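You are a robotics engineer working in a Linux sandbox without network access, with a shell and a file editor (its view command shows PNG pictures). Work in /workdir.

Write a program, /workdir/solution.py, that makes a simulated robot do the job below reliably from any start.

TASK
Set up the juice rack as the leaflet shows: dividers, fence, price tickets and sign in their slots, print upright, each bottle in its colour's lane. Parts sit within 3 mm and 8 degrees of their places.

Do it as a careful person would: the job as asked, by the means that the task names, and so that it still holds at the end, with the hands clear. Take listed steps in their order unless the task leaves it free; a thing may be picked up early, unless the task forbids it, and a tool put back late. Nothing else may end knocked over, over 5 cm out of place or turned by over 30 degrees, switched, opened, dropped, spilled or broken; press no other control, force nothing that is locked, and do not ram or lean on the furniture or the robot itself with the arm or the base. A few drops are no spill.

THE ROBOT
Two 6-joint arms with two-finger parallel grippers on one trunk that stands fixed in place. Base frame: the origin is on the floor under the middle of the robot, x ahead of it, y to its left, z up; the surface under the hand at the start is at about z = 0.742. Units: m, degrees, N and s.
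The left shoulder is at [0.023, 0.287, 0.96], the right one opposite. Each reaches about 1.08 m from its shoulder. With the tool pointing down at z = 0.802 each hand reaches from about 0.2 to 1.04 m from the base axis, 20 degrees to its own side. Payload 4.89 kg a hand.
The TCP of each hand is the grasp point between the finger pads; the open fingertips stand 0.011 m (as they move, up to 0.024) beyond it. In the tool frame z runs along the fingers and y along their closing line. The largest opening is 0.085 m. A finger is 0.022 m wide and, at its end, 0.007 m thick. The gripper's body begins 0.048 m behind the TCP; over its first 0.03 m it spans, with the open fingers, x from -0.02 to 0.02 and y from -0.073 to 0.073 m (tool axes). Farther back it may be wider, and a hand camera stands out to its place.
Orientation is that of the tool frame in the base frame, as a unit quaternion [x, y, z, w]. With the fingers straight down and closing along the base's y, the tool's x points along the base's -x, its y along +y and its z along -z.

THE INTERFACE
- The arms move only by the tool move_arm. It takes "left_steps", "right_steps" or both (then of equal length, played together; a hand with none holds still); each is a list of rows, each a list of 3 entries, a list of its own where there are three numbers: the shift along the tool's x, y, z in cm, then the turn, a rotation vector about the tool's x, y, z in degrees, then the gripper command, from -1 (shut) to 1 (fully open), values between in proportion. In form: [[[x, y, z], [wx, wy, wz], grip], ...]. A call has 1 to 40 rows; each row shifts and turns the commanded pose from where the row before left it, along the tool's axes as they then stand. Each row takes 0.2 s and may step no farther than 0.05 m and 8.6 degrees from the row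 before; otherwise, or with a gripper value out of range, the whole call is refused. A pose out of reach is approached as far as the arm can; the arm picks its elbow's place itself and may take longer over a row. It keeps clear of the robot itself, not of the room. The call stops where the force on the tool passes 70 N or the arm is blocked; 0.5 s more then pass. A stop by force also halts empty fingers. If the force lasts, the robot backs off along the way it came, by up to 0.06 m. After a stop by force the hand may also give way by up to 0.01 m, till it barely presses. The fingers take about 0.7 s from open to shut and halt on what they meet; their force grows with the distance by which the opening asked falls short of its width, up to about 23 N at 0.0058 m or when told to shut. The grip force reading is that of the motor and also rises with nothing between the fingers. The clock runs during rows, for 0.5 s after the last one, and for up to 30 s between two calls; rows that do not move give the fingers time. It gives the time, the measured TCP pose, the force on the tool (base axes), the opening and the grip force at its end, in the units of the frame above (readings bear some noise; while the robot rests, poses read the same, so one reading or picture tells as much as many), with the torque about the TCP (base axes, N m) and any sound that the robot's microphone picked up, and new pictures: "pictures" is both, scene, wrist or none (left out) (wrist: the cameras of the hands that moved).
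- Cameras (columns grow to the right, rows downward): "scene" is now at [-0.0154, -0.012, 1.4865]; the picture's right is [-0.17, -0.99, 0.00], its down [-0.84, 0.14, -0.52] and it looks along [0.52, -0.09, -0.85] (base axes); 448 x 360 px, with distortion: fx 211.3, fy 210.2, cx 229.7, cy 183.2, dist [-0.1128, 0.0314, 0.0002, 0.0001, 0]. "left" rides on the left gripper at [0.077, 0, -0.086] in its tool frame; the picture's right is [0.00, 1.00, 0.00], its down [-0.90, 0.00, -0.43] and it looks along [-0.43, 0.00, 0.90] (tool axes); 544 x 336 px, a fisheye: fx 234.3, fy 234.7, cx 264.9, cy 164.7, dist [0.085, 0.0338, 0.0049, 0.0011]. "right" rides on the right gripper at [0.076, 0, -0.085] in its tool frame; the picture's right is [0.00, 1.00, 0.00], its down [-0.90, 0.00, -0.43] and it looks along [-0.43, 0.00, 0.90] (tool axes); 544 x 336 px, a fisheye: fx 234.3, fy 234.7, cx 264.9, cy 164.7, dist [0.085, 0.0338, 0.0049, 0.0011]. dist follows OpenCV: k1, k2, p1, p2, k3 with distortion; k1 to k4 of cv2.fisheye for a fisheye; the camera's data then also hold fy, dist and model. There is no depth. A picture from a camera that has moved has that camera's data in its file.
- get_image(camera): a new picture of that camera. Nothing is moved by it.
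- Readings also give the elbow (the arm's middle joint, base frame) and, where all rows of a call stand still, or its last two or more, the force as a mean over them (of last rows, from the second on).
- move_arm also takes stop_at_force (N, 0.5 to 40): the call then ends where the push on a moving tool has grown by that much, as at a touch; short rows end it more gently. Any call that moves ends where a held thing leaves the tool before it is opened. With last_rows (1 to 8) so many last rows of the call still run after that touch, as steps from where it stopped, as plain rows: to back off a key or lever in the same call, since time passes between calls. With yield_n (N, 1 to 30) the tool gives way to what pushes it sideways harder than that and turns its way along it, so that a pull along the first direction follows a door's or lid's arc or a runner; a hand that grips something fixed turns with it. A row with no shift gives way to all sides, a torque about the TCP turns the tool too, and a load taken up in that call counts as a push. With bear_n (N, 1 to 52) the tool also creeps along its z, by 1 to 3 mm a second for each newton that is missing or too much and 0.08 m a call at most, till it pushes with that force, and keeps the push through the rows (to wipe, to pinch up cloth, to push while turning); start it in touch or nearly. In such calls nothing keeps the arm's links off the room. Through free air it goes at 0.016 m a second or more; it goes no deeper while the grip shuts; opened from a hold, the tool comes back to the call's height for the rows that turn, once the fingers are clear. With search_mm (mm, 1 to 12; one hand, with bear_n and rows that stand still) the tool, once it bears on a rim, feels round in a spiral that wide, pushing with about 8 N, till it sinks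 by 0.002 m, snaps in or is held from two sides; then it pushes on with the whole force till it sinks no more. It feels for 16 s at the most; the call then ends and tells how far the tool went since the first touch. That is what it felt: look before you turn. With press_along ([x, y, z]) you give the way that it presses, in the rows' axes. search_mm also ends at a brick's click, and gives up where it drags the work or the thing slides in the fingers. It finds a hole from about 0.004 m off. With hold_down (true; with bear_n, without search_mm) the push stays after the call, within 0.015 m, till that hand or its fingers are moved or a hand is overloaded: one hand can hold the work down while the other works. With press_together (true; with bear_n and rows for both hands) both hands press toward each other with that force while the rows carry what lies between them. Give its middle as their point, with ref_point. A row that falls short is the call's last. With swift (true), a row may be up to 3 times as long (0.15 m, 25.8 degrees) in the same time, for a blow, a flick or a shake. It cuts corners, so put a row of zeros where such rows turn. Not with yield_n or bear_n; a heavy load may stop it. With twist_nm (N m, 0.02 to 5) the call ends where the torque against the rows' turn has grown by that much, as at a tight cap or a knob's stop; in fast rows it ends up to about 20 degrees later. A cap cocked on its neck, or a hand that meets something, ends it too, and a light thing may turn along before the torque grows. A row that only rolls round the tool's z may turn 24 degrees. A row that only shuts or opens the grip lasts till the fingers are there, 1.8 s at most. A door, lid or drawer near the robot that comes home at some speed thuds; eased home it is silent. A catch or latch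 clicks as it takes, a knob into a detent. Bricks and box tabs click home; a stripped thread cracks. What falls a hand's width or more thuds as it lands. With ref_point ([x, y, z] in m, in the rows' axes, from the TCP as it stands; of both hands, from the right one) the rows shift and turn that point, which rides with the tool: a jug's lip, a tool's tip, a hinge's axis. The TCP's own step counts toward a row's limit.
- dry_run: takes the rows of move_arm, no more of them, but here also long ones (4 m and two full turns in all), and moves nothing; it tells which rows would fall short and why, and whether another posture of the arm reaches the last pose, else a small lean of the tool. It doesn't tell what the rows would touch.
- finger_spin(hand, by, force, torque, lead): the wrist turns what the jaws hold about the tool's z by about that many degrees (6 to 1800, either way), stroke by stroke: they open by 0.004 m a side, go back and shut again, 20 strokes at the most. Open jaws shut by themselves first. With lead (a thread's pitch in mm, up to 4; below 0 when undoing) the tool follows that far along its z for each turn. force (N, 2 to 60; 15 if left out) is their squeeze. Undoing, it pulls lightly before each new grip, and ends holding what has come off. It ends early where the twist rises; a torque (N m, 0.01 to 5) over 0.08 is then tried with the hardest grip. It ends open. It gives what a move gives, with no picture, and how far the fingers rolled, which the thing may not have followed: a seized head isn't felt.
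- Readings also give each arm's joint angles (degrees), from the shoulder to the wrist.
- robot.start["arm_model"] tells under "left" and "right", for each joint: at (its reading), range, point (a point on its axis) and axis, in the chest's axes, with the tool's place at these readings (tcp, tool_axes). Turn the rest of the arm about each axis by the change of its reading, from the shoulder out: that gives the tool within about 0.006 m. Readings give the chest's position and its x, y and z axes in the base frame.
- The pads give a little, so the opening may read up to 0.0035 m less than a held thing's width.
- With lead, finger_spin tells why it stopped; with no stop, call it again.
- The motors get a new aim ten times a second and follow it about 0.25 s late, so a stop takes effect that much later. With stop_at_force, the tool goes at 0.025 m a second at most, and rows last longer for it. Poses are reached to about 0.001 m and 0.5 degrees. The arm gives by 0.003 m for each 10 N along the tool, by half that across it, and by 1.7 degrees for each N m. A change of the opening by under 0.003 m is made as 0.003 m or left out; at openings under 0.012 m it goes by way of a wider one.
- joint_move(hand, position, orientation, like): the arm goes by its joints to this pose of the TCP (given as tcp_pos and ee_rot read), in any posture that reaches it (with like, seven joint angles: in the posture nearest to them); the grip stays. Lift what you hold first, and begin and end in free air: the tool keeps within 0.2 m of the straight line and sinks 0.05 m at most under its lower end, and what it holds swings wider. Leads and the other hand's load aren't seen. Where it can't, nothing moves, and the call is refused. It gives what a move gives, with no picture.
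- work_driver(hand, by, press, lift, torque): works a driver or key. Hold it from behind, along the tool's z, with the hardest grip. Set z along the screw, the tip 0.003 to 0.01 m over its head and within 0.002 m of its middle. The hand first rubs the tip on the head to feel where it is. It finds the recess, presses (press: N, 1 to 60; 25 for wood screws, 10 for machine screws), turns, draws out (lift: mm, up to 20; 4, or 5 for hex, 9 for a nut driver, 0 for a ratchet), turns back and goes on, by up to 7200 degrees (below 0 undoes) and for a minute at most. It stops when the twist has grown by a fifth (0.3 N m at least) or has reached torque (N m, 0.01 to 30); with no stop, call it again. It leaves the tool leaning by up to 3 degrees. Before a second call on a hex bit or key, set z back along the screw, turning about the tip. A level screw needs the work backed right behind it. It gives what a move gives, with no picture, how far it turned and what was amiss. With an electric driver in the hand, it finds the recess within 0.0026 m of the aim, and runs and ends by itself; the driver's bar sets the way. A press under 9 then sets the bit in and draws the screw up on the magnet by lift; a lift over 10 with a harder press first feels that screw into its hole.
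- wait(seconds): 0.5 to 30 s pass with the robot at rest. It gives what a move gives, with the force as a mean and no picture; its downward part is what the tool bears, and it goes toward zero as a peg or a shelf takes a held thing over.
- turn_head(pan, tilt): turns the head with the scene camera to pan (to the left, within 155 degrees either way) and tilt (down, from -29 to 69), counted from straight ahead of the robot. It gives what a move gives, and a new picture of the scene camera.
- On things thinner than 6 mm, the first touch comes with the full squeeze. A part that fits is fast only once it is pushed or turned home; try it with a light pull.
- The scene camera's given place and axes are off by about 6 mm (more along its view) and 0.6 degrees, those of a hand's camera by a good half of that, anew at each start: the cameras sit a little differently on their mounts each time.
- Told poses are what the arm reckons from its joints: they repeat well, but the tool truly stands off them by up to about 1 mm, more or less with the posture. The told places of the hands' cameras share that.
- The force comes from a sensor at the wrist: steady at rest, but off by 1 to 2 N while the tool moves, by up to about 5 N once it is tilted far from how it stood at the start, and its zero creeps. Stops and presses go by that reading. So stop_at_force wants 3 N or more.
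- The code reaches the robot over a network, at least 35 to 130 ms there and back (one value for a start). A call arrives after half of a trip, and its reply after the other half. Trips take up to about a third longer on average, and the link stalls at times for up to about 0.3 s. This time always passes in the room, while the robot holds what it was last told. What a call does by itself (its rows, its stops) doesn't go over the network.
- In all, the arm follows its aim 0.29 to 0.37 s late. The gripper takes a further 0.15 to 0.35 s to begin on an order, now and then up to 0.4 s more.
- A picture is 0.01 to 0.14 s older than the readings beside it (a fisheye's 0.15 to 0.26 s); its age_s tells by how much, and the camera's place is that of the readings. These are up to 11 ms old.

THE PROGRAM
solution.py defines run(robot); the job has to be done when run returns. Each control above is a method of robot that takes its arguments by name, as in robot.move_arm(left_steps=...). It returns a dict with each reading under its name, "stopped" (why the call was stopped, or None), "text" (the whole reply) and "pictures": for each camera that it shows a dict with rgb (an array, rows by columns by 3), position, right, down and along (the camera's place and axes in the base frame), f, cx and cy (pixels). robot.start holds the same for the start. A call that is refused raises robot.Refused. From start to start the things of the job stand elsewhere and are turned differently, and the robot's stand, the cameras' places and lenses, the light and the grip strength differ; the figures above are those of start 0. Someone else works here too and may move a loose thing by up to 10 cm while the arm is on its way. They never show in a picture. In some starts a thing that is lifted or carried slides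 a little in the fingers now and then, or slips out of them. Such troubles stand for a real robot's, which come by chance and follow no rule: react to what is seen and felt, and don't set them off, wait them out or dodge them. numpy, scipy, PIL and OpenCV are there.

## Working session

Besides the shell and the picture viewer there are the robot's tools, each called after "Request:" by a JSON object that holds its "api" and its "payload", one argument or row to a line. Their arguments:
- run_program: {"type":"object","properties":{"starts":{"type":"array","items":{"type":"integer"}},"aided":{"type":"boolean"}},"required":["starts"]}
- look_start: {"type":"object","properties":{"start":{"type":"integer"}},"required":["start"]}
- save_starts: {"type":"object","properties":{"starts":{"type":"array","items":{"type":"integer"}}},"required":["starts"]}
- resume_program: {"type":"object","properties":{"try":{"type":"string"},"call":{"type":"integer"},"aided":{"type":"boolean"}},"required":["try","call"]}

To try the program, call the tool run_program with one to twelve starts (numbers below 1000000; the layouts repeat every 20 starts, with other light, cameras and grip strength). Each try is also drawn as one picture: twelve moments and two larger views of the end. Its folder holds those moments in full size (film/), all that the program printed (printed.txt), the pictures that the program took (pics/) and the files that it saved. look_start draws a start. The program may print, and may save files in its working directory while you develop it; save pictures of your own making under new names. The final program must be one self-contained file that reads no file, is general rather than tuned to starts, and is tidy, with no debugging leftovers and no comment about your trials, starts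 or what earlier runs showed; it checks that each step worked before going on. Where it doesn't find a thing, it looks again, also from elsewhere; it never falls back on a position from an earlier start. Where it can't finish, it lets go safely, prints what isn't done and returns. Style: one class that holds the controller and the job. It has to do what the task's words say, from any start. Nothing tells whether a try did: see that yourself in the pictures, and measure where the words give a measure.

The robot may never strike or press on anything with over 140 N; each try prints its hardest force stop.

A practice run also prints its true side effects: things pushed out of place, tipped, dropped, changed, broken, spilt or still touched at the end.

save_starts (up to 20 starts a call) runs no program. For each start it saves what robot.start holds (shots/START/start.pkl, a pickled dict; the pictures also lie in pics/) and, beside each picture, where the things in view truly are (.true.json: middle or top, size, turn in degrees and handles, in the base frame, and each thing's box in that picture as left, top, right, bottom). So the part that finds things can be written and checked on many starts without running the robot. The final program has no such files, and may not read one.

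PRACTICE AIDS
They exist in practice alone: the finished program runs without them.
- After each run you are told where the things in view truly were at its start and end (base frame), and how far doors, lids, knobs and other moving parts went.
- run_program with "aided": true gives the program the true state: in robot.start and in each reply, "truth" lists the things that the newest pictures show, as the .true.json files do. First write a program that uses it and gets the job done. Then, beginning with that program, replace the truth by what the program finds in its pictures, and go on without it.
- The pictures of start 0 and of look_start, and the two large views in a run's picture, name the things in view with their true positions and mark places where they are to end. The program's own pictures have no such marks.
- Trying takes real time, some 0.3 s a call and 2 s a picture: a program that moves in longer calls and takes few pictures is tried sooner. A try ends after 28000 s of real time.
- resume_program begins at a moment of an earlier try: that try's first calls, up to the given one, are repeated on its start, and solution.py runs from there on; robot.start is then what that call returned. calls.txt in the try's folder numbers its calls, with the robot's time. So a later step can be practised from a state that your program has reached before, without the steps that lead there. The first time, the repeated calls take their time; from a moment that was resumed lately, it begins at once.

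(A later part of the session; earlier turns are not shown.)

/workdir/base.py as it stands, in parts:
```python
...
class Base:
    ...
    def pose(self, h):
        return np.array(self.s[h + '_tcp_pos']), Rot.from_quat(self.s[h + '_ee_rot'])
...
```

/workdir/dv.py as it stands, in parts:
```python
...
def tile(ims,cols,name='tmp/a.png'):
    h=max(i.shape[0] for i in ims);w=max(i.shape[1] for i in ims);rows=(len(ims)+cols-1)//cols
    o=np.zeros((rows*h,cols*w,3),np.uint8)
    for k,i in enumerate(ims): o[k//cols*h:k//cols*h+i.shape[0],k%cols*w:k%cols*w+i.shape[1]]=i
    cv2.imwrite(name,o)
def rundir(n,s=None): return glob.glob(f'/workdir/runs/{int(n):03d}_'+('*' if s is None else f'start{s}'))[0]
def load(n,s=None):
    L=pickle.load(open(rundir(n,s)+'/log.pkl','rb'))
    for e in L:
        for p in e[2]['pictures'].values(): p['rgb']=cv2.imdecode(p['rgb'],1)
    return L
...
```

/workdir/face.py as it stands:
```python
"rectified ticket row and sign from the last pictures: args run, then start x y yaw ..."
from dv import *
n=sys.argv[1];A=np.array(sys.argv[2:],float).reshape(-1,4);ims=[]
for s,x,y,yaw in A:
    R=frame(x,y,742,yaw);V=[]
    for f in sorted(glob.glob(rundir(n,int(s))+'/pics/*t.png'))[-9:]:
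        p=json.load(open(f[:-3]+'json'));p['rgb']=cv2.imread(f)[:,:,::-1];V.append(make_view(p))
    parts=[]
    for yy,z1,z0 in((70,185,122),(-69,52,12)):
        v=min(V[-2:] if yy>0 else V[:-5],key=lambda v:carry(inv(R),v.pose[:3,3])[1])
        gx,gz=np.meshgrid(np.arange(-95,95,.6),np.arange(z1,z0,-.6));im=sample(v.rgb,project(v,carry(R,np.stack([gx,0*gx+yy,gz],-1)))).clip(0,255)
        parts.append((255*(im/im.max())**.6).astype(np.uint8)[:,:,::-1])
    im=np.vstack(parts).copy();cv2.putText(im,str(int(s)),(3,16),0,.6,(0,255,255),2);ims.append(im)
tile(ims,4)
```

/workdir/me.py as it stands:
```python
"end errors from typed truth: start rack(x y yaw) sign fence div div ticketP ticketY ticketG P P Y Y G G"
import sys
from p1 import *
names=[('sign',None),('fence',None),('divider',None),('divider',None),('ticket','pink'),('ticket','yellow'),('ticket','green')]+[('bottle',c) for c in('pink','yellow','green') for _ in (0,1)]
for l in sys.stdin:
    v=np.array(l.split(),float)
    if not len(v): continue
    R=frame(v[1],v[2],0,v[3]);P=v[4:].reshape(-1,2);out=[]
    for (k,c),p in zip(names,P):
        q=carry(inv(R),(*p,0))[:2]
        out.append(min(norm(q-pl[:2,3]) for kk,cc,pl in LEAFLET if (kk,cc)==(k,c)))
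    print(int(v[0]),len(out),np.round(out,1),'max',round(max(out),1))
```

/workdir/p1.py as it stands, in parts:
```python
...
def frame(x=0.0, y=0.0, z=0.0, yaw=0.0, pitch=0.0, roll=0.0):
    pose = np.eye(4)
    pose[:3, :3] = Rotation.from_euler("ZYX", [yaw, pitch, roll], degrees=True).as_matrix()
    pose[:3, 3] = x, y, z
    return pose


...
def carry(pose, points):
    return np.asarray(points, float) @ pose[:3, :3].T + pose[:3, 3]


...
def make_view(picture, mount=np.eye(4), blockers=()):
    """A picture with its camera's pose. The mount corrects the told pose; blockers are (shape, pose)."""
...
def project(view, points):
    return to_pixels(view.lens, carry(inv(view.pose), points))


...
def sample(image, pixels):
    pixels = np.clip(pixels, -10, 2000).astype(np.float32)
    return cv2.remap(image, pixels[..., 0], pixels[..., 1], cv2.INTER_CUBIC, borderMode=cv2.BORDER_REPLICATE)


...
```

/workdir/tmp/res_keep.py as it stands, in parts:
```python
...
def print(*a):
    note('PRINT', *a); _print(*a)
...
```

View /workdir/tmp/a.png

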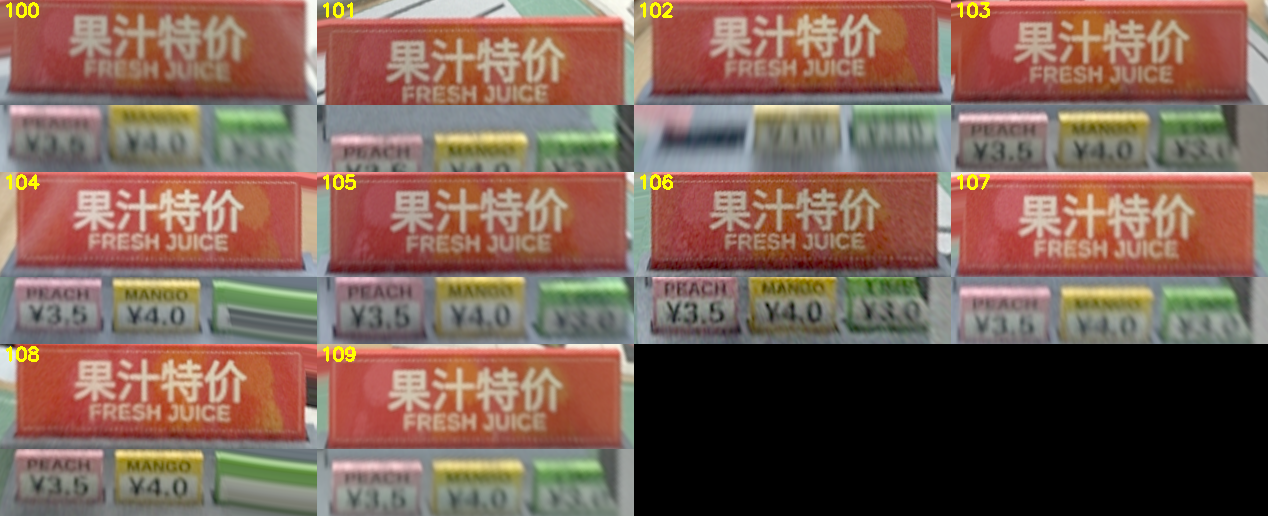

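View /workdir/runs/037_start106/film.png

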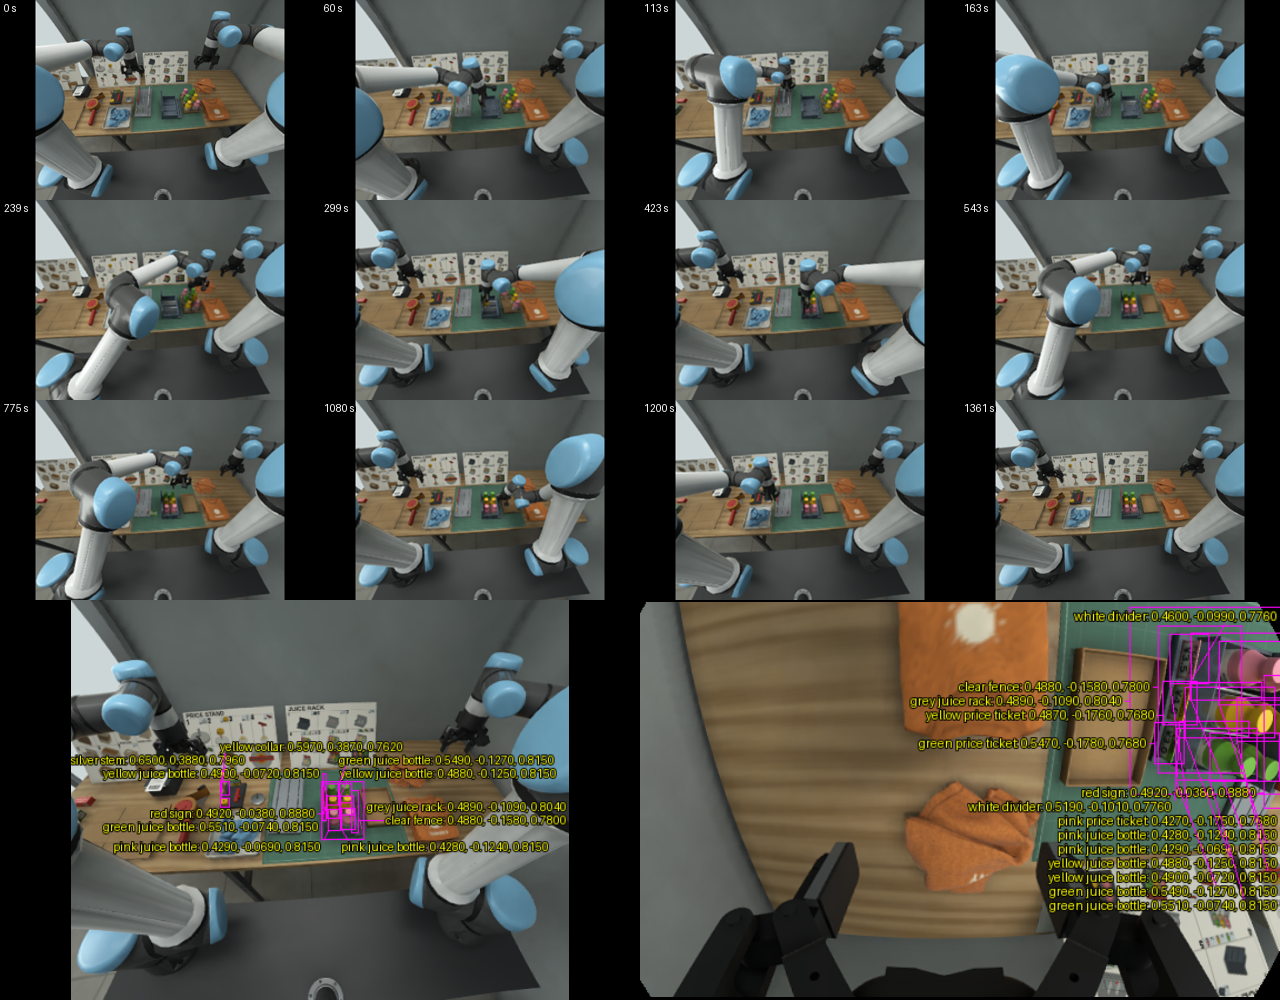

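Request:
{"api": "run_program", "payload": {
  "starts": [110,111,112,113,114,115,116,117,118,119]
}}

```text
start 110: the program ran to its end; ended at 603 s after 264 calls; force stops 0; side effects: none; picture: runs/038_start110/film.png
truly, at the start (base frame, m): grey juice rack middle [0.652, -0.016, 0.804], turned 171.0 degrees; red sign middle [0.669, 0.215, 0.781], turned 0.0 degrees; clear fence middle [0.669, 0.17, 0.779], turned 0.0 degrees; white divider middle [0.707, 0.125, 0.775], turned 0.0 degrees; white divider middle [0.594, 0.125, 0.775], turned 0.0 degrees; pink price ticket middle [0.504, 0.125, 0.767], turned 0.0 degrees; yellow price ticket middle [0.524, 0.215, 0.767], turned 0.0 degrees; green price ticket middle [0.524, 0.17, 0.767], turned 0.0 degrees; pink juice bottle middle [0.661, -0.185, 0.803], turned -103.0 degrees; pink juice bottle middle [0.539, -0.259, 0.803], turned -94.0 degrees; yellow juice bottle middle [0.602, -0.255, 0.803], turned -86.0 degrees; yellow juice bottle middle [0.535, -0.193, 0.803], turned -60.0 degrees; green juice bottle middle [0.665, -0.251, 0.803], turned -69.0 degrees; green juice bottle middle [0.598, -0.189, 0.803], turned -77.0 degrees; grey parts holder middle [0.619, 0.17, 0.75], turned -90.0 degrees; folded orange t-shirt middle [0.549, -0.425, 0.771], turned -89.0 degrees
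truly, at the end (base frame, m): grey juice rack middle [0.652, -0.016, 0.804], turned 171.0 degrees; red sign middle [0.641, -0.086, 0.888], turned -9.0 degrees; clear fence middle [0.66, 0.032, 0.78], turned -9.0 degrees; white divider middle [0.62, -0.02, 0.776], turned 81.0 degrees; white divider middle [0.68, -0.029, 0.776], turned 81.0 degrees; pink price ticket middle [0.722, 0.041, 0.768], turned -9.0 degrees; yellow price ticket middle [0.663, 0.052, 0.768], turned -9.0 degrees; green price ticket middle [0.603, 0.062, 0.768], turned -9.0 degrees; pink juice bottle middle [0.713, -0.009, 0.815], turned -103.0 degrees; pink juice bottle middle [0.705, -0.063, 0.815], turned -94.0 degrees; yellow juice bottle middle [0.655, 0.0, 0.815], turned -86.0 degrees; yellow juice bottle middle [0.646, -0.053, 0.815], turned -60.0 degrees; green juice bottle middle [0.594, 0.011, 0.815], turned -69.0 degrees; green juice bottle middle [0.588, -0.044, 0.815], turned -77.0 degrees; silver stem middle [0.75, 0.438, 0.796], turned 90.0 degrees; yellow collar middle [0.697, 0.437, 0.762], turned 90.0 degrees

start 111: the program ran to its end; ended at 905 s after 364 calls; force stops 0; side effects: none; picture: runs/038_start111/film.png
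truly, at the start (base frame, m): grey juice rack middle [0.51, -0.001, 0.804], turned -174.0 degrees; red sign middle [0.469, 0.215, 0.781], turned 0.0 degrees; clear fence middle [0.469, 0.17, 0.779], turned 0.0 degrees; white divider middle [0.507, 0.125, 0.775], turned 0.0 degrees; white divider middle [0.394, 0.125, 0.775], turned 0.0 degrees; pink price ticket middle [0.304, 0.125, 0.767], turned 0.0 degrees; yellow price ticket middle [0.324, 0.215, 0.767], turned 0.0 degrees; green price ticket middle [0.324, 0.17, 0.767], turned 0.0 degrees; pink juice bottle middle [0.514, -0.173, 0.803], turned -102.0 degrees; pink juice bottle middle [0.394, -0.25, 0.803], turned -93.0 degrees; yellow juice bottle middle [0.457, -0.244, 0.803], turned -85.0 degrees; yellow juice bottle middle [0.389, -0.184, 0.803], turned -59.0 degrees; green juice bottle middle [0.52, -0.239, 0.803], turned -68.0 degrees; green juice bottle middle [0.451, -0.178, 0.803], turned -76.0 degrees; orange t-shirt middle [0.631, -0.43, 0.762], its own corners (two of the hem, then the upper outer ends) [[0.581, -0.453, 0.743], [0.635, -0.424, 0.742], [0.664, -0.492, 0.741], [0.587, -0.315, 0.741]], the middle of its top edge [0.676, -0.395, 0.742], 22% lying open; silver foot middle [0.514, 0.295, 0.761], turned 90.0 degrees
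truly, at the end (base frame, m): grey juice rack middle [0.511, -0.001, 0.804], turned -174.0 degrees; red sign middle [0.519, -0.072, 0.888], turned 6.0 degrees; clear fence middle [0.506, 0.047, 0.78], turned 7.0 degrees; white divider middle [0.482, -0.013, 0.776], turned -84.0 degrees; white divider middle [0.541, -0.007, 0.776], turned -84.0 degrees; pink price ticket middle [0.563, 0.074, 0.768], turned 6.0 degrees; yellow price ticket middle [0.503, 0.068, 0.768], turned 6.0 degrees; green price ticket middle [0.443, 0.061, 0.768], turned 6.0 degrees; pink juice bottle middle [0.568, 0.021, 0.815], turned -102.0 degrees; pink juice bottle middle [0.575, -0.033, 0.815], turned -93.0 degrees; yellow juice bottle middle [0.514, -0.04, 0.815], turned -85.0 degrees; yellow juice bottle middle [0.508, 0.015, 0.815], turned -59.0 degrees; green juice bottle middle [0.45, 0.009, 0.815], turned -68.0 degrees; green juice bottle middle [0.455, -0.045, 0.815], turned -76.0 degrees; silver stem middle [0.55, 0.438, 0.796], turned 90.0 degrees; yellow collar middle [0.497, 0.437, 0.762], turned 90.0 degrees
green ticket: the green ticket left the fingers
sign: the sign left the fingers

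start 112: the program ran to its end; ended at 585 s after 252 calls; force stops 0; side effects: none; picture: runs/038_start112/film.png
truly, at the start (base frame, m): grey juice rack middle [0.585, -0.076, 0.804], turned 22.0 degrees; red sign middle [0.566, 0.161, 0.781], turned 1.0 degrees; clear fence middle [0.568, 0.116, 0.779], turned 1.0 degrees; white divider middle [0.607, 0.072, 0.775], turned 1.0 degrees; white divider middle [0.494, 0.069, 0.775], turned 1.0 degrees; pink price ticket middle [0.404, 0.067, 0.767], turned 1.0 degrees; yellow price ticket middle [0.422, 0.157, 0.767], turned 1.0 degrees; green price ticket middle [0.423, 0.112, 0.767], turned 1.0 degrees; pink juice bottle middle [0.579, -0.239, 0.803], turned -105.0 degrees; pink juice bottle middle [0.456, -0.309, 0.803], turned -96.0 degrees; yellow juice bottle middle [0.519, -0.307, 0.803], turned -88.0 degrees; yellow juice bottle middle [0.453, -0.243, 0.803], turned -62.0 degrees; green juice bottle middle [0.582, -0.305, 0.803], turned -71.0 degrees; green juice bottle middle [0.516, -0.241, 0.803], turned -79.0 degrees; orange t-shirt middle [0.731, -0.48, 0.762], its own corners (two of the hem, then the upper outer ends) [[0.68, -0.503, 0.743], [0.735, -0.474, 0.742], [0.763, -0.542, 0.741], [0.687, -0.365, 0.741]], the middle of its top edge [0.776, -0.445, 0.742], 22% lying open; red ticket holder middle [0.622, 0.332, 0.766], turned 180.0 degrees
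truly, at the end (base frame, m): grey juice rack middle [0.585, -0.076, 0.804], turned 22.0 degrees; red sign middle [0.559, -0.009, 0.888], turned 22.0 degrees; clear fence middle [0.603, -0.121, 0.78], turned 22.0 degrees; white divider middle [0.61, -0.057, 0.776], turned -68.0 degrees; white divider middle [0.554, -0.079, 0.776], turned -68.0 degrees; pink price ticket middle [0.554, -0.161, 0.768], turned 22.0 degrees; yellow price ticket middle [0.61, -0.139, 0.768], turned 22.0 degrees; green price ticket middle [0.666, -0.117, 0.768], turned 22.0 degrees; pink juice bottle middle [0.535, -0.113, 0.815], turned -105.0 degrees; pink juice bottle middle [0.515, -0.064, 0.815], turned -96.0 degrees; yellow juice bottle middle [0.591, -0.093, 0.815], turned -88.0 degrees; yellow juice bottle middle [0.572, -0.042, 0.815], turned -62.0 degrees; green juice bottle middle [0.627, -0.019, 0.815], turned -71.0 degrees; green juice bottle middle [0.646, -0.07, 0.815], turned -79.0 degrees; silver stem middle [0.65, 0.388, 0.796], turned 90.0 degrees; yellow collar middle [0.597, 0.387, 0.762], turned 90.0 degrees

start 113: the program ran to its end; ended at 607 s after 269 calls; force stops 0; side effects: none; picture: runs/038_start113/film.png
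truly, at the start (base frame, m): grey juice rack middle [0.464, -0.053, 0.804], turned -172.0 degrees; red sign middle [0.46, 0.199, 0.781], turned 2.0 degrees; clear fence middle [0.462, 0.154, 0.779], turned 2.0 degrees; white divider middle [0.502, 0.11, 0.775], turned 2.0 degrees; white divider middle [0.389, 0.106, 0.775], turned 2.0 degrees; pink price ticket middle [0.299, 0.102, 0.767], turned 2.0 degrees; yellow price ticket middle [0.316, 0.193, 0.767], turned 2.0 degrees; green price ticket middle [0.317, 0.148, 0.767], turned 2.0 degrees; pink juice bottle middle [0.482, -0.197, 0.803], turned -107.0 degrees; pink juice bottle middle [0.356, -0.263, 0.803], turned -98.0 degrees; yellow juice bottle middle [0.419, -0.263, 0.803], turned -90.0 degrees; yellow juice bottle middle [0.356, -0.197, 0.803], turned -64.0 degrees; green juice bottle middle [0.482, -0.263, 0.803], turned -73.0 degrees; green juice bottle middle [0.419, -0.197, 0.803], turned -81.0 degrees; orange t-shirt middle [0.631, -0.43, 0.762], its own corners (two of the hem, then the upper outer ends) [[0.58, -0.453, 0.743], [0.635, -0.424, 0.742], [0.663, -0.492, 0.741], [0.587, -0.315, 0.741]], the middle of its top edge [0.676, -0.395, 0.742], 22% lying open; silver foot middle [0.514, 0.295, 0.761], turned 90.0 degrees
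truly, at the end (base frame, m): grey juice rack middle [0.464, -0.053, 0.804], turned -172.0 degrees; red sign middle [0.473, -0.124, 0.888], turned 8.0 degrees; clear fence middle [0.458, -0.005, 0.78], turned 8.0 degrees; white divider middle [0.435, -0.066, 0.776], turned -82.0 degrees; white divider middle [0.494, -0.058, 0.776], turned -83.0 degrees; pink price ticket middle [0.514, 0.023, 0.768], turned 8.0 degrees; yellow price ticket middle [0.455, 0.014, 0.768], turned 8.0 degrees; green price ticket middle [0.396, 0.006, 0.768], turned 8.0 degrees; pink juice bottle middle [0.528, -0.083, 0.815], turned -107.0 degrees; pink juice bottle middle [0.521, -0.029, 0.815], turned -98.0 degrees; yellow juice bottle middle [0.462, -0.037, 0.815], turned -90.0 degrees; yellow juice bottle middle [0.469, -0.091, 0.815], turned -64.0 degrees; green juice bottle middle [0.409, -0.098, 0.815], turned -73.0 degrees; green juice bottle middle [0.401, -0.045, 0.815], turned -81.0 degrees; silver stem middle [0.55, 0.438, 0.796], turned 90.0 degrees; yellow collar middle [0.497, 0.437, 0.762], turned 90.0 degrees

start 114: the program ran to its end; ended at 584 s after 252 calls; force stops 0; side effects: none; picture: runs/038_start114/film.png
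truly, at the start (base frame, m): grey juice rack middle [0.493, -0.04, 0.804], turned -11.0 degrees; red sign middle [0.484, 0.208, 0.781], turned -1.0 degrees; clear fence middle [0.483, 0.163, 0.779], turned -1.0 degrees; white divider middle [0.52, 0.117, 0.775], turned -1.0 degrees; white divider middle [0.407, 0.119, 0.775], turned -1.0 degrees; pink price ticket middle [0.317, 0.121, 0.767], turned -1.0 degrees; yellow price ticket middle [0.339, 0.211, 0.767], turned -1.0 degrees; green price ticket middle [0.338, 0.166, 0.767], turned -1.0 degrees; pink juice bottle middle [0.494, -0.192, 0.803], turned -107.0 degrees; pink juice bottle middle [0.367, -0.257, 0.803], turned -98.0 degrees; yellow juice bottle middle [0.43, -0.257, 0.803], turned -90.0 degrees; yellow juice bottle middle [0.368, -0.191, 0.803], turned -64.0 degrees; green juice bottle middle [0.493, -0.258, 0.803], turned -73.0 degrees; green juice bottle middle [0.431, -0.191, 0.803], turned -81.0 degrees; orange t-shirt middle [0.631, -0.43, 0.762], its own corners (two of the hem, then the upper outer ends) [[0.58, -0.453, 0.743], [0.635, -0.424, 0.742], [0.663, -0.492, 0.741], [0.587, -0.315, 0.741]], the middle of its top edge [0.676, -0.395, 0.742], 22% lying open; bottle tray middle [0.431, -0.224, 0.756], turned -90.0 degrees
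truly, at the end (base frame, m): grey juice rack middle [0.493, -0.04, 0.804], turned -11.0 degrees; red sign middle [0.507, 0.029, 0.888], turned -11.0 degrees; clear fence middle [0.484, -0.088, 0.78], turned -11.0 degrees; white divider middle [0.524, -0.037, 0.776], turned 79.0 degrees; white divider middle [0.466, -0.026, 0.776], turned 79.0 degrees; pink price ticket middle [0.422, -0.095, 0.768], turned -11.0 degrees; yellow price ticket middle [0.48, -0.108, 0.768], turned -11.0 degrees; green price ticket middle [0.539, -0.119, 0.768], turned -11.0 degrees; pink juice bottle middle [0.43, -0.045, 0.815], turned -107.0 degrees; pink juice bottle middle [0.441, 0.008, 0.815], turned -98.0 degrees; yellow juice bottle middle [0.49, -0.056, 0.815], turned -90.0 degrees; yellow juice bottle middle [0.5, -0.004, 0.815], turned -64.0 degrees; green juice bottle middle [0.559, -0.015, 0.815], turned -73.0 degrees; green juice bottle middle [0.547, -0.068, 0.815], turned -81.0 degrees; silver stem middle [0.55, 0.438, 0.796], turned 90.0 degrees; yellow collar middle [0.497, 0.437, 0.762], turned 90.0 degrees

start 115: the program ran to its end; ended at 595 s after 253 calls; force stops 0; side effects: none; picture: runs/038_start115/film.png
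truly, at the start (base frame, m): grey juice rack middle [0.359, -0.02, 0.804], turned -15.0 degrees; red sign middle [0.469, 0.215, 0.781], turned 0.0 degrees; clear fence middle [0.469, 0.17, 0.779], turned 0.0 degrees; white divider middle [0.507, 0.125, 0.775], turned 0.0 degrees; white divider middle [0.394, 0.125, 0.775], turned 0.0 degrees; pink price ticket middle [0.304, 0.125, 0.767], turned 0.0 degrees; yellow price ticket middle [0.324, 0.215, 0.767], turned 0.0 degrees; green price ticket middle [0.324, 0.17, 0.767], turned 0.0 degrees; pink juice bottle middle [0.516, -0.196, 0.803], turned -107.0 degrees; pink juice bottle middle [0.39, -0.261, 0.803], turned -98.0 degrees; yellow juice bottle middle [0.453, -0.262, 0.803], turned -90.0 degrees; yellow juice bottle middle [0.39, -0.195, 0.803], turned -64.0 degrees; green juice bottle middle [0.516, -0.262, 0.803], turned -73.0 degrees; green juice bottle middle [0.453, -0.196, 0.803], turned -81.0 degrees; grey parts holder middle [0.419, 0.17, 0.75], turned -90.0 degrees; silver foot middle [0.514, 0.295, 0.761], turned 90.0 degrees
truly, at the end (base frame, m): grey juice rack middle [0.359, -0.02, 0.804], turned -15.0 degrees; red sign middle [0.377, 0.049, 0.888], turned -15.0 degrees; clear fence middle [0.346, -0.068, 0.78], turned -15.0 degrees; white divider middle [0.39, -0.019, 0.776], turned 75.0 degrees; white divider middle [0.332, -0.004, 0.776], turned 75.0 degrees; pink price ticket middle [0.283, -0.071, 0.768], turned -15.0 degrees; yellow price ticket middle [0.341, -0.087, 0.768], turned -15.0 degrees; green price ticket middle [0.399, -0.102, 0.768], turned -15.0 degrees; pink juice bottle middle [0.296, -0.021, 0.815], turned -110.0 degrees; pink juice bottle middle [0.309, 0.032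, 0.815], turned -98.0 degrees; yellow juice bottle middle [0.368, 0.017, 0.815], turned -91.0 degrees; yellow juice bottle middle [0.353, -0.036, 0.815], turned -61.0 degrees; green juice bottle middle [0.412, -0.052, 0.815], turned -73.0 degrees; green juice bottle middle [0.426, 0.0, 0.815], turned -81.0 degrees; silver stem middle [0.55, 0.438, 0.796], turned 90.0 degrees; yellow collar middle [0.497, 0.437, 0.762], turned 90.0 degrees

start 116: the program ran to its end; ended at 620 s after 252 calls; force stops 0; side effects: none; picture: runs/038_start116/film.png
truly, at the start (base frame, m): grey juice rack middle [0.508, -0.081, 0.804], turned 26.0 degrees; red sign middle [0.519, 0.165, 0.781], turned 0.0 degrees; clear fence middle [0.519, 0.12, 0.779], turned 0.0 degrees; white divider middle [0.557, 0.075, 0.775], turned 0.0 degrees; white divider middle [0.444, 0.075, 0.775], turned 0.0 degrees; pink price ticket middle [0.354, 0.075, 0.767], turned 0.0 degrees; yellow price ticket middle [0.374, 0.165, 0.767], turned 0.0 degrees; green price ticket middle [0.374, 0.12, 0.767], turned 0.0 degrees; pink juice bottle middle [0.532, -0.247, 0.803], turned -107.0 degrees; pink juice bottle middle [0.406, -0.313, 0.803], turned -98.0 degrees; yellow juice bottle middle [0.469, -0.313, 0.803], turned -90.0 degrees; yellow juice bottle middle [0.406, -0.247, 0.803], turned -64.0 degrees; green juice bottle middle [0.532, -0.313, 0.803], turned -73.0 degrees; green juice bottle middle [0.469, -0.247, 0.803], turned -81.0 degrees; grey parts holder middle [0.469, 0.12, 0.75], turned -90.0 degrees; orange t-shirt middle [0.681, -0.48, 0.762], its own corners (two of the hem, then the upper outer ends) [[0.631, -0.503, 0.743], [0.685, -0.474, 0.742],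 [0.714, -0.542, 0.741], [0.637, -0.365, 0.741]], the middle of its top edge [0.726, -0.445, 0.742], 22% lying open
truly, at the end (base frame, m): grey juice rack middle [0.508, -0.081, 0.804], turned 26.0 degrees; red sign middle [0.477, -0.017, 0.888], turned 26.0 degrees; clear fence middle [0.53, -0.125, 0.78], turned 26.0 degrees; white divider middle [0.531, -0.059, 0.776], turned -64.0 degrees; white divider middle [0.477, -0.086, 0.776], turned -64.0 degrees; pink price ticket middle [0.484, -0.169, 0.768], turned 26.0 degrees; yellow price ticket middle [0.538, -0.143, 0.768], turned 26.0 degrees; green price ticket middle [0.592, -0.116, 0.768], turned 26.0 degrees; pink juice bottle middle [0.462, -0.123, 0.815], turned -106.0 degrees; pink juice bottle middle [0.437, -0.074, 0.815], turned -98.0 degrees; yellow juice bottle middle [0.516, -0.097, 0.815], turned -90.0 degrees; yellow juice bottle middle [0.492, -0.047, 0.815], turned -64.0 degrees; green juice bottle middle [0.545, -0.021, 0.815], turned -72.0 degrees; green juice bottle middle [0.569, -0.071, 0.815], turned -81.0 degrees; silver stem middle [0.6, 0.388, 0.796], turned 90.0 degrees; yellow collar middle [0.547, 0.387, 0.762], turned 90.0 degrees

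start 117: the program ran to its end; ended at 690 s after 286 calls; force stops 0; side effects: none; picture: runs/038_start117/film.png
truly, at the start (base frame, m): grey juice rack middle [0.578, -0.078, 0.804], turned 146.0 degrees; red sign middle [0.519, 0.165, 0.781], turned 0.0 degrees; clear fence middle [0.519, 0.12, 0.779], turned 0.0 degrees; white divider middle [0.557, 0.075, 0.775], turned 0.0 degrees; white divider middle [0.444, 0.075, 0.775], turned 0.0 degrees; pink price ticket middle [0.354, 0.075, 0.767], turned 0.0 degrees; yellow price ticket middle [0.374, 0.165, 0.767], turned 0.0 degrees; green price ticket middle [0.374, 0.12, 0.767], turned 0.0 degrees; pink juice bottle middle [0.532, -0.247, 0.803], turned -107.0 degrees; pink juice bottle middle [0.406, -0.313, 0.803], turned -98.0 degrees; yellow juice bottle middle [0.469, -0.313, 0.803], turned -90.0 degrees; yellow juice bottle middle [0.406, -0.247, 0.803], turned -64.0 degrees; green juice bottle middle [0.532, -0.313, 0.803], turned -73.0 degrees; green juice bottle middle [0.469, -0.247, 0.803], turned -81.0 degrees; grey parts holder middle [0.469, 0.12, 0.75], turned -90.0 degrees; silver foot middle [0.564, 0.245, 0.761], turned 90.0 degrees
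truly, at the end (base frame, m): grey juice rack middle [0.578, -0.078, 0.804], turned 146.0 degrees; red sign middle [0.539, -0.138, 0.888], turned -34.0 degrees; clear fence middle [0.606, -0.038, 0.78], turned -34.0 degrees; white divider middle [0.548, -0.069, 0.776], turned 56.0 degrees; white divider middle [0.598, -0.102, 0.776], turned 56.0 degrees; pink price ticket middle [0.667, -0.054, 0.768], turned -34.0 degrees; yellow price ticket middle [0.616, -0.021, 0.768], turned -34.0 degrees; green price ticket middle [0.567, 0.012, 0.768], turned -34.0 degrees; pink juice bottle middle [0.607, -0.142, 0.815], turned -108.0 degrees; pink juice bottle middle [0.637, -0.097, 0.815], turned -97.0 degrees; yellow juice bottle middle [0.587, -0.064, 0.815], turned -90.0 degrees; yellow juice bottle middle [0.557, -0.109, 0.815], turned -64.0 degrees; green juice bottle middle [0.508, -0.076, 0.815], turned -73.0 degrees; green juice bottle middle [0.537, -0.032, 0.815], turned -81.0 degrees; silver stem middle [0.6, 0.388, 0.796], turned 90.0 degrees; yellow collar middle [0.547, 0.387, 0.762], turned 90.0 degrees
pink bottle: the pink bottle left the fingers
pink ticket: the pink ticket left the fingers

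start 118: the program ran to its end; ended at 597 s after 252 calls; force stops 0; side effects: none; picture: runs/038_start118/film.png
truly, at the start (base frame, m): grey juice rack middle [0.396, 0.023, 0.804], turned 161.0 degrees; red sign middle [0.486, 0.26, 0.781], turned 1.0 degrees; clear fence middle [0.487, 0.215, 0.779], turned 1.0 degrees; white divider middle [0.526, 0.17, 0.775], turned 1.0 degrees; white divider middle [0.413, 0.168, 0.775], turned 1.0 degrees; pink price ticket middle [0.323, 0.167, 0.767], turned 1.0 degrees; yellow price ticket middle [0.341, 0.257, 0.767], turned 1.0 degrees; green price ticket middle [0.342, 0.212, 0.767], turned 1.0 degrees; pink juice bottle middle [0.528, -0.142, 0.803], turned -107.0 degrees; pink juice bottle middle [0.402, -0.208, 0.803], turned -98.0 degrees; yellow juice bottle middle [0.465, -0.208, 0.803], turned -90.0 degrees; yellow juice bottle middle [0.402, -0.142, 0.803], turned -64.0 degrees; green juice bottle middle [0.528, -0.208, 0.803], turned -73.0 degrees; green juice bottle middle [0.465, -0.142, 0.803], turned -81.0 degrees; grey parts holder middle [0.437, 0.214, 0.75], turned -89.0 degrees; silver foot middle [0.564, 0.345, 0.761], turned 90.0 degrees
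truly, at the end (base frame, m): grey juice rack middle [0.397, 0.023, 0.804], turned 161.0 degrees; red sign middle [0.374, -0.045, 0.888], turned -19.0 degrees; clear fence middle [0.412, 0.069, 0.78], turned -19.0 degrees; white divider middle [0.365, 0.024, 0.776], turned 71.0 degrees; white divider middle [0.422, 0.005, 0.776], turned 71.0 degrees; pink price ticket middle [0.476, 0.069, 0.768], turned -19.0 degrees; yellow price ticket middle [0.419, 0.088, 0.768], turned -19.0 degrees; green price ticket middle [0.362, 0.108, 0.768], turned -19.0 degrees; pink juice bottle middle [0.459, 0.02, 0.815], turned -107.0 degrees; pink juice bottle middle [0.441, -0.031, 0.815], turned -98.0 degrees; yellow juice bottle middle [0.385, -0.012, 0.815], turned -90.0 degrees; yellow juice bottle middle [0.401, 0.038, 0.815], turned -64.0 degrees; green juice bottle middle [0.327, 0.007, 0.815], turned -73.0 degrees; green juice bottle middle [0.345, 0.058, 0.815], turned -81.0 degrees; silver stem middle [0.6, 0.488, 0.796], turned 90.0 degrees; red ticket holder middle [0.572, 0.432, 0.766], turned 180.0 degrees

start 119: the program ran to its end; ended at 601 s after 251 calls; force stops 0; side effects: none; picture: runs/038_start119/film.png
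truly, at the start (base frame, m): grey juice rack middle [0.55, -0.086, 0.804], turned 155.0 degrees; red sign middle [0.519, 0.165, 0.781], turned 0.0 degrees; clear fence middle [0.519, 0.12, 0.779], turned 0.0 degrees; white divider middle [0.557, 0.075, 0.775], turned 0.0 degrees; white divider middle [0.444, 0.075, 0.775], turned 0.0 degrees; pink price ticket middle [0.354, 0.075, 0.767], turned 0.0 degrees; yellow price ticket middle [0.374, 0.165, 0.767], turned 0.0 degrees; green price ticket middle [0.374, 0.12, 0.767], turned 0.0 degrees; pink juice bottle middle [0.532, -0.247, 0.803], turned -107.0 degrees; pink juice bottle middle [0.406, -0.313, 0.803], turned -98.0 degrees; yellow juice bottle middle [0.469, -0.313, 0.803], turned -90.0 degrees; yellow juice bottle middle [0.406, -0.247, 0.803], turned -64.0 degrees; green juice bottle middle [0.532, -0.313, 0.803], turned -73.0 degrees; green juice bottle middle [0.469, -0.247, 0.803], turned -81.0 degrees; grey parts holder middle [0.469, 0.12, 0.75], turned -90.0 degrees; silver foot middle [0.564, 0.245, 0.761], turned 90.0 degrees
truly, at the end (base frame, m): grey juice rack middle [0.55, -0.086, 0.804], turned 155.0 degrees; red sign middle [0.52, -0.151, 0.888], turned -25.0 degrees; clear fence middle [0.571, -0.042, 0.78], turned -25.0 degrees; white divider middle [0.519, -0.081, 0.776], turned 65.0 degrees; white divider middle [0.573, -0.107, 0.776], turned 65.0 degrees; pink price ticket middle [0.634, -0.049, 0.768], turned -25.0 degrees; yellow price ticket middle [0.58, -0.024, 0.768], turned -25.0 degrees; green price ticket middle [0.525, 0.002, 0.768], turned -25.0 degrees; pink juice bottle middle [0.588, -0.145, 0.815], turned -107.0 degrees; pink juice bottle middle [0.612,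 -0.096, 0.815], turned -98.0 degrees; yellow juice bottle middle [0.557, -0.07, 0.815], turned -90.0 degrees; yellow juice bottle middle [0.534, -0.119, 0.815], turned -64.0 degrees; green juice bottle middle [0.48, -0.094, 0.815], turned -71.0 degrees; green juice bottle middle [0.503, -0.046, 0.815], turned -81.0 degrees; silver stem middle [0.6, 0.388, 0.796], turned 90.0 degrees; yellow collar middle [0.547, 0.387, 0.762], turned 90.0 degrees
```

```bash
cd /workdir && cmp solution.py tmp/final_v36.py && echo same && python me.py <<E
110 652 -16 171 641 -86 660 32 620 -20 680 -29 722 41 663 52 603 62 713 -9 705 -63 655 0 646 -53 594 11 588 -44
111 511 -1 -174 519 -72 506 47 482 -13 541 -7 563 74 503 68 443 61 568 21 575 -33 514 -40 508 15 450 9 455 -45
112 585 -76 22 559 -9 603 -121 610 -57 554 -79 554 -161 610 -139 666 -117 535 -113 515 -64 591 -93 572 -42 627 -19 646 -70
113 464 -53 -172 473 -124 458 -5 435 -66 494 -58 514 23 455 14 396 6 528 -83 521 -29 462 -37 469 -91 409 -98 401 -45
114 493 -40 -11 507 29 484 -88 524 -37 466 -26 422 -95 480 -108 539 -119 430 -45 441 8 490 -56 500 -4 559 -15 547 -68
115 359 -20 -15 377 49 346 -68 390 -19 332 -4 283 -71 341 -87 399 -102 296 -21 309 32 368 17 353 -36 412 -52 426 0
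116 508 -81 26 477 -17 530 -125 531 -59 477 -86 484 -169 538 -143 592 -116 462 -123 437 -74 516 -97 492 -47 545 -21 569 -71
117 578 -78 146 539 -138 606 -38 548 -69 598 -102 667 -54 616 -21 567 12 607 -142 637 -97 587 -64 557 -109 508 -76 537 -32
118 397 23 161 374 -45 412 69 365 24 422 5 476 69 419 88 362 108 459 20 441 -31 385 -12 401 38 327 7 345 58
119 550 -86 155 520 -151 571 -42 519 -81 573 -107 634 -49 580 -24 525 2 588 -145 612 -96 557 -70 534 -119 480 -94 503 -46
E
```

```text
same
110 13 [0.5 0.4 1.1 0.3 0.3 1.4 2.  0.8 0.7 0.5 0.1 1.9 1.2] max 2.0
111 13 [0.5 0.2 0.4 1.  1.7 2.1 1.7 1.2 1.1 1.9 1.3 0.4 0.5] max 2.1
112 13 [1.1 0.2 0.4 0.4 0.7 0.5 0.9 1.  0.4 1.7 1.3 0.5 1.4] max 1.7
113 13 [1.  0.8 0.6 1.2 0.8 0.4 1.  1.4 0.7 0.5 0.9 0.9 1.3] max 1.4
114 13 [1.2 0.5 0.4 0.8 0.8 1.7 1.3 1.  0.4 0.2 0.8 0.4 1.8] max 1.8
115 13 [0.5 1.2 0.6 0.2 1.4 1.9 1.4 1.  1.8 1.1 1.7 0.9 1. ] max 1.9
116 13 [0.3 0.8 1.2 0.6 1.1 1.4 0.8 1.1 0.8 1.4 0.5 0.5 1.5] max 1.5
117 13 [1.2 0.9 0.8 0.2 2.2 1.1 1.1 0.7 0.9 0.4 0.1 0.8 1.3] max 2.2
118 13 [0.5 0.8 1.1 0.6 1.7 1.2 1.7 0.9 1.1 0.5 1.5 1.1 0.7] max 1.7
119 13 [0.3 0.5 0.2 0.9 1.6 1.7 1.7 0.6 0.8 1.  1.  0.7 0.5] max 1.7
```

```bash
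cd /workdir && cat me.py && python face.py 38 110 652 -16 171 111 511 -1 -174 112 585 -76 22 113 464 -53 -172 114 493 -40 -11 115 359 -20 -15 116 508 -81 26 117 578 -78 146 118 397 23 161 119 550 -86 155; ls -la tmp/a.png
```

```text
"end errors from typed truth: start rack(x y yaw) sign fence div div ticketP ticketY ticketG P P Y Y G G"
import sys
from p1 import *
names=[('sign',None),('fence',None),('divider',None),('divider',None),('ticket','pink'),('ticket','yellow'),('ticket','green')]+[('bottle',c) for c in('pink','yellow','green') for _ in (0,1)]
for l in sys.stdin:
    v=np.array(l.split(),float)
    if not len(v): continue
    R=frame(v[1],v[2],0,v[3]);P=v[4:].reshape(-1,2);out=[]
    for (k,c),p in zip(names,P):
        q=carry(inv(R),(*p,0))[:2]
        out.append(min(norm(q-pl[:2,3]) for kk,cc,pl in LEAFLET if (kk,cc)==(k,c)))
    print(int(v[0]),len(out),np.round(out,1),'max',round(max(out),1))
-rw-r--r-- 1 agent agent 928915 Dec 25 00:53 tmp/a.png
```

View /workdir/tmp/a.png

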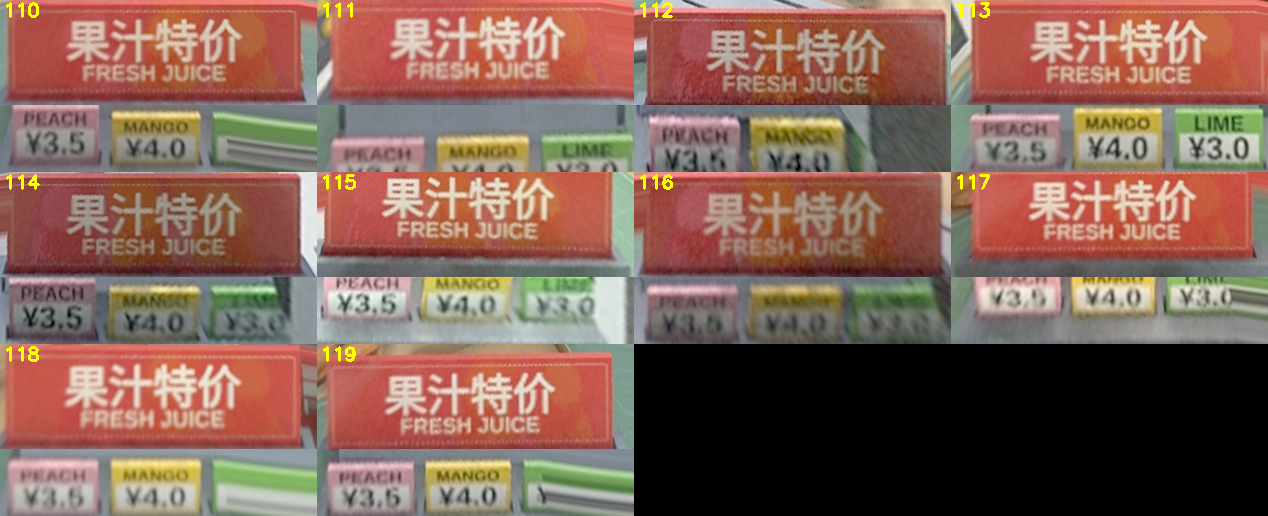

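```bash
cd /workdir && grep -n -i -E "truth|open\(|imwrite|pickle|start [0-9]|debug|TODO" solution.py | head; python -c "import ast;t=ast.parse(open('solution.py').read());print([n.name for n in t.body if isinstance(n,ast.ClassDef)])"; sed -n 1,30p solution.py; tail -50 solution.py
```

```text
['JuiceRackJob']
"""Sets up the juice rack in the order of its leaflet.

Lengths are in mm and angles in degrees. Poses are 4x4 matrices in the base frame. A thing's frame
has its origin in the middle of its underside, x along its length and z up. A hand's frame has its
origin at the TCP, z pointing back along the fingers, y along their closing line and its camera
on the -x side, so that a hand that points down has the frame of the thing that it holds.
"""
from functools import cache
from operator import itemgetter
from types import SimpleNamespace

import cv2
import numpy as np
from numpy.linalg import inv, norm
from scipy.spatial.transform import Rotation

TABLE_Z = 742.0
TOOL_TO_HAND = np.diag([-1.0, 1.0, -1.0, 1.0])

# Length, thickness and height of the flat parts.
PLATES = {"divider": (100, 3, 58), "fence": (176, 3, 66), "ticket": (52, 2, 42), "sign": (176, 3, 70)}
PRINTED = ("ticket", "sign")
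# The box of the coloured band along a ticket's top.
TICKET_BAND = (-26, 26, -1, 1, 30, 42)
SLOT_DEPTHS = {"divider": 11, "fence": 11, "ticket": 11, "sign": 14}
SLOT_LEAD_IN = 1.5
DECK_Z = 16.0
WALL_Z = 125.0
SEAT_Z = 5.0
# Heights at which a plate may come to lie on the dividers, the back wall or the bottles.
                if part.sits:  # It was only dimly seen in its place, and now it is felt there.
                    self.release(self.width() + 9)
                    return
                self.creep(lifted(self.aim, 16), force=15)
            else:
                self.use("left")
                (self.take_up_bottle if step.kind == "bottle" else self.take_up_plate)(part, step)
                self.hand_over(step)
        step.begun = True
        if step.kind == "bottle":
            self.put_bottle(step)
        else:
            self.put_plate(self.rack, step.place)
        if step.kind == "sign":
            self.clear_z = TABLE_Z + 210
        part = self.inspect(step)
        if not (part and part.sits and part.sure):
            raise RuntimeError("it is not seen sitting in its place")

    def retry(self, name, action, *arguments):
        for self.attempt in range(ATTEMPTS):
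            try:
                return action(*arguments)
            except (RuntimeError, self.robot.Refused) as trouble:
                print(f"{name}: {trouble}")
        raise RuntimeError(f"{ATTEMPTS} attempts at the {name} failed")

    def run(self):
        steps = [make_thing(kind, colour, place=place, begun=False, pinches=0, slides=[])
                 for kind, colour, place in LEAFLET]
        try:
            self.locate_mat()
            for hand in ("right", "left"):
                self.use(hand)
                self.retry("survey", self.survey)
            for step in steps:
                self.retry(step.name, self.do_step, step)
                self.placed.append(step)
        except RuntimeError as trouble:
            print(f"Giving up: {trouble}. Not done: {', '.join(step.name for step in steps[len(self.placed):])}.")
        try:
            self.let_go()
            if self.mat is not None:
                self.park()
        except RuntimeError as trouble:
            print(f"The {self.hand} hand could not be drawn clear: {trouble}")


def run(robot):
    JuiceRackJob(robot).run()
```

```bash
cd /workdir && cat face.py; ls -d */*038* *038* 2>/dev/null | head -20
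```

```text
"rectified ticket row and sign from the last pictures: args run, then start x y yaw ..."
from dv import *
n=sys.argv[1];A=np.array(sys.argv[2:],float).reshape(-1,4);ims=[]
for s,x,y,yaw in A:
    R=frame(x,y,742,yaw);V=[]
    for f in sorted(glob.glob(rundir(n,int(s))+'/pics/*t.png'))[-9:]:
        p=json.load(open(f[:-3]+'json'));p['rgb']=cv2.imread(f)[:,:,::-1];V.append(make_view(p))
    parts=[]
    for yy,z1,z0 in((70,185,122),(-69,52,12)):
        v=min(V[-2:] if yy>0 else V[:-5],key=lambda v:carry(inv(R),v.pose[:3,3])[1])
        gx,gz=np.meshgrid(np.arange(-95,95,.6),np.arange(z1,z0,-.6));im=sample(v.rgb,project(v,carry(R,np.stack([gx,0*gx+yy,gz],-1)))).clip(0,255)
        parts.append((255*(im/im.max())**.6).astype(np.uint8)[:,:,::-1])
    im=np.vstack(parts).copy();cv2.putText(im,str(int(s)),(3,16),0,.6,(0,255,255),2);ims.append(im)
tile(ims,4)
runs/038_start110
runs/038_start111
runs/038_start112
runs/038_start113
runs/038_start114
runs/038_start115
runs/038_start116
runs/038_start117
runs/038_start118
runs/038_start119
```

```bash
cd /workdir && cat > tmp/lime.py <<'E'
import sys; sys.path.insert(0,'/workdir')
from dv import *
ims=[]
for s,x,y,yaw in [(110,652,-16,171),(112,585,-76,22),(118,397,23,161),(119,550,-86,155)]:
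    R=frame(x,y,742,yaw);C=[]
    gx,gz=np.meshgrid(np.arange(25,95,.35),np.arange(58,8,-.35));P=carry(R,np.stack([gx,0*gx-69,gz],-1))
    for f in sorted(glob.glob(rundir('38',s)+'/pics/*.png'))[-14:]:
        p=json.load(open(f[:-3]+'json'));p['rgb']=cv2.imread(f)[:,:,::-1];v=make_view(p)
        uv=project(v,P);h,w=v.rgb.shape[:2]
        if uv.min()<0 or uv[...,0].max()>w or uv[...,1].max()>h: continue
        im=sample(v.rgb,uv).clip(0,255);im=(255*(im/im.max())**.6).astype(np.uint8)[:,:,::-1].copy()
        cy=carry(inv(R),v.pose[:3,3])[1]
        cv2.putText(im,f"{s} {f.split('/')[-1][:-4]} {cy:.0f}",(3,12),0,.42,(0,255,255),1);C.append(im)
    C=C[-7:];ims+=C+[np.zeros_like(C[0])]*(7-len(C))
tile(ims,7)
E
python tmp/lime.py; ls runs/038_start110 runs/038_start110/film
```

```text
runs/038_start110:
calls.txt
film
film.png
pics
printed.txt
solution.py

runs/038_start110/film:
00_0s.png
01_39s.png
02_71s.png
03_118s.png
04_153s.png
05_183s.png
06_231s.png
07_273s.png
08_344s.png
09_435s.png
10_511s.png
11_603s.png
```

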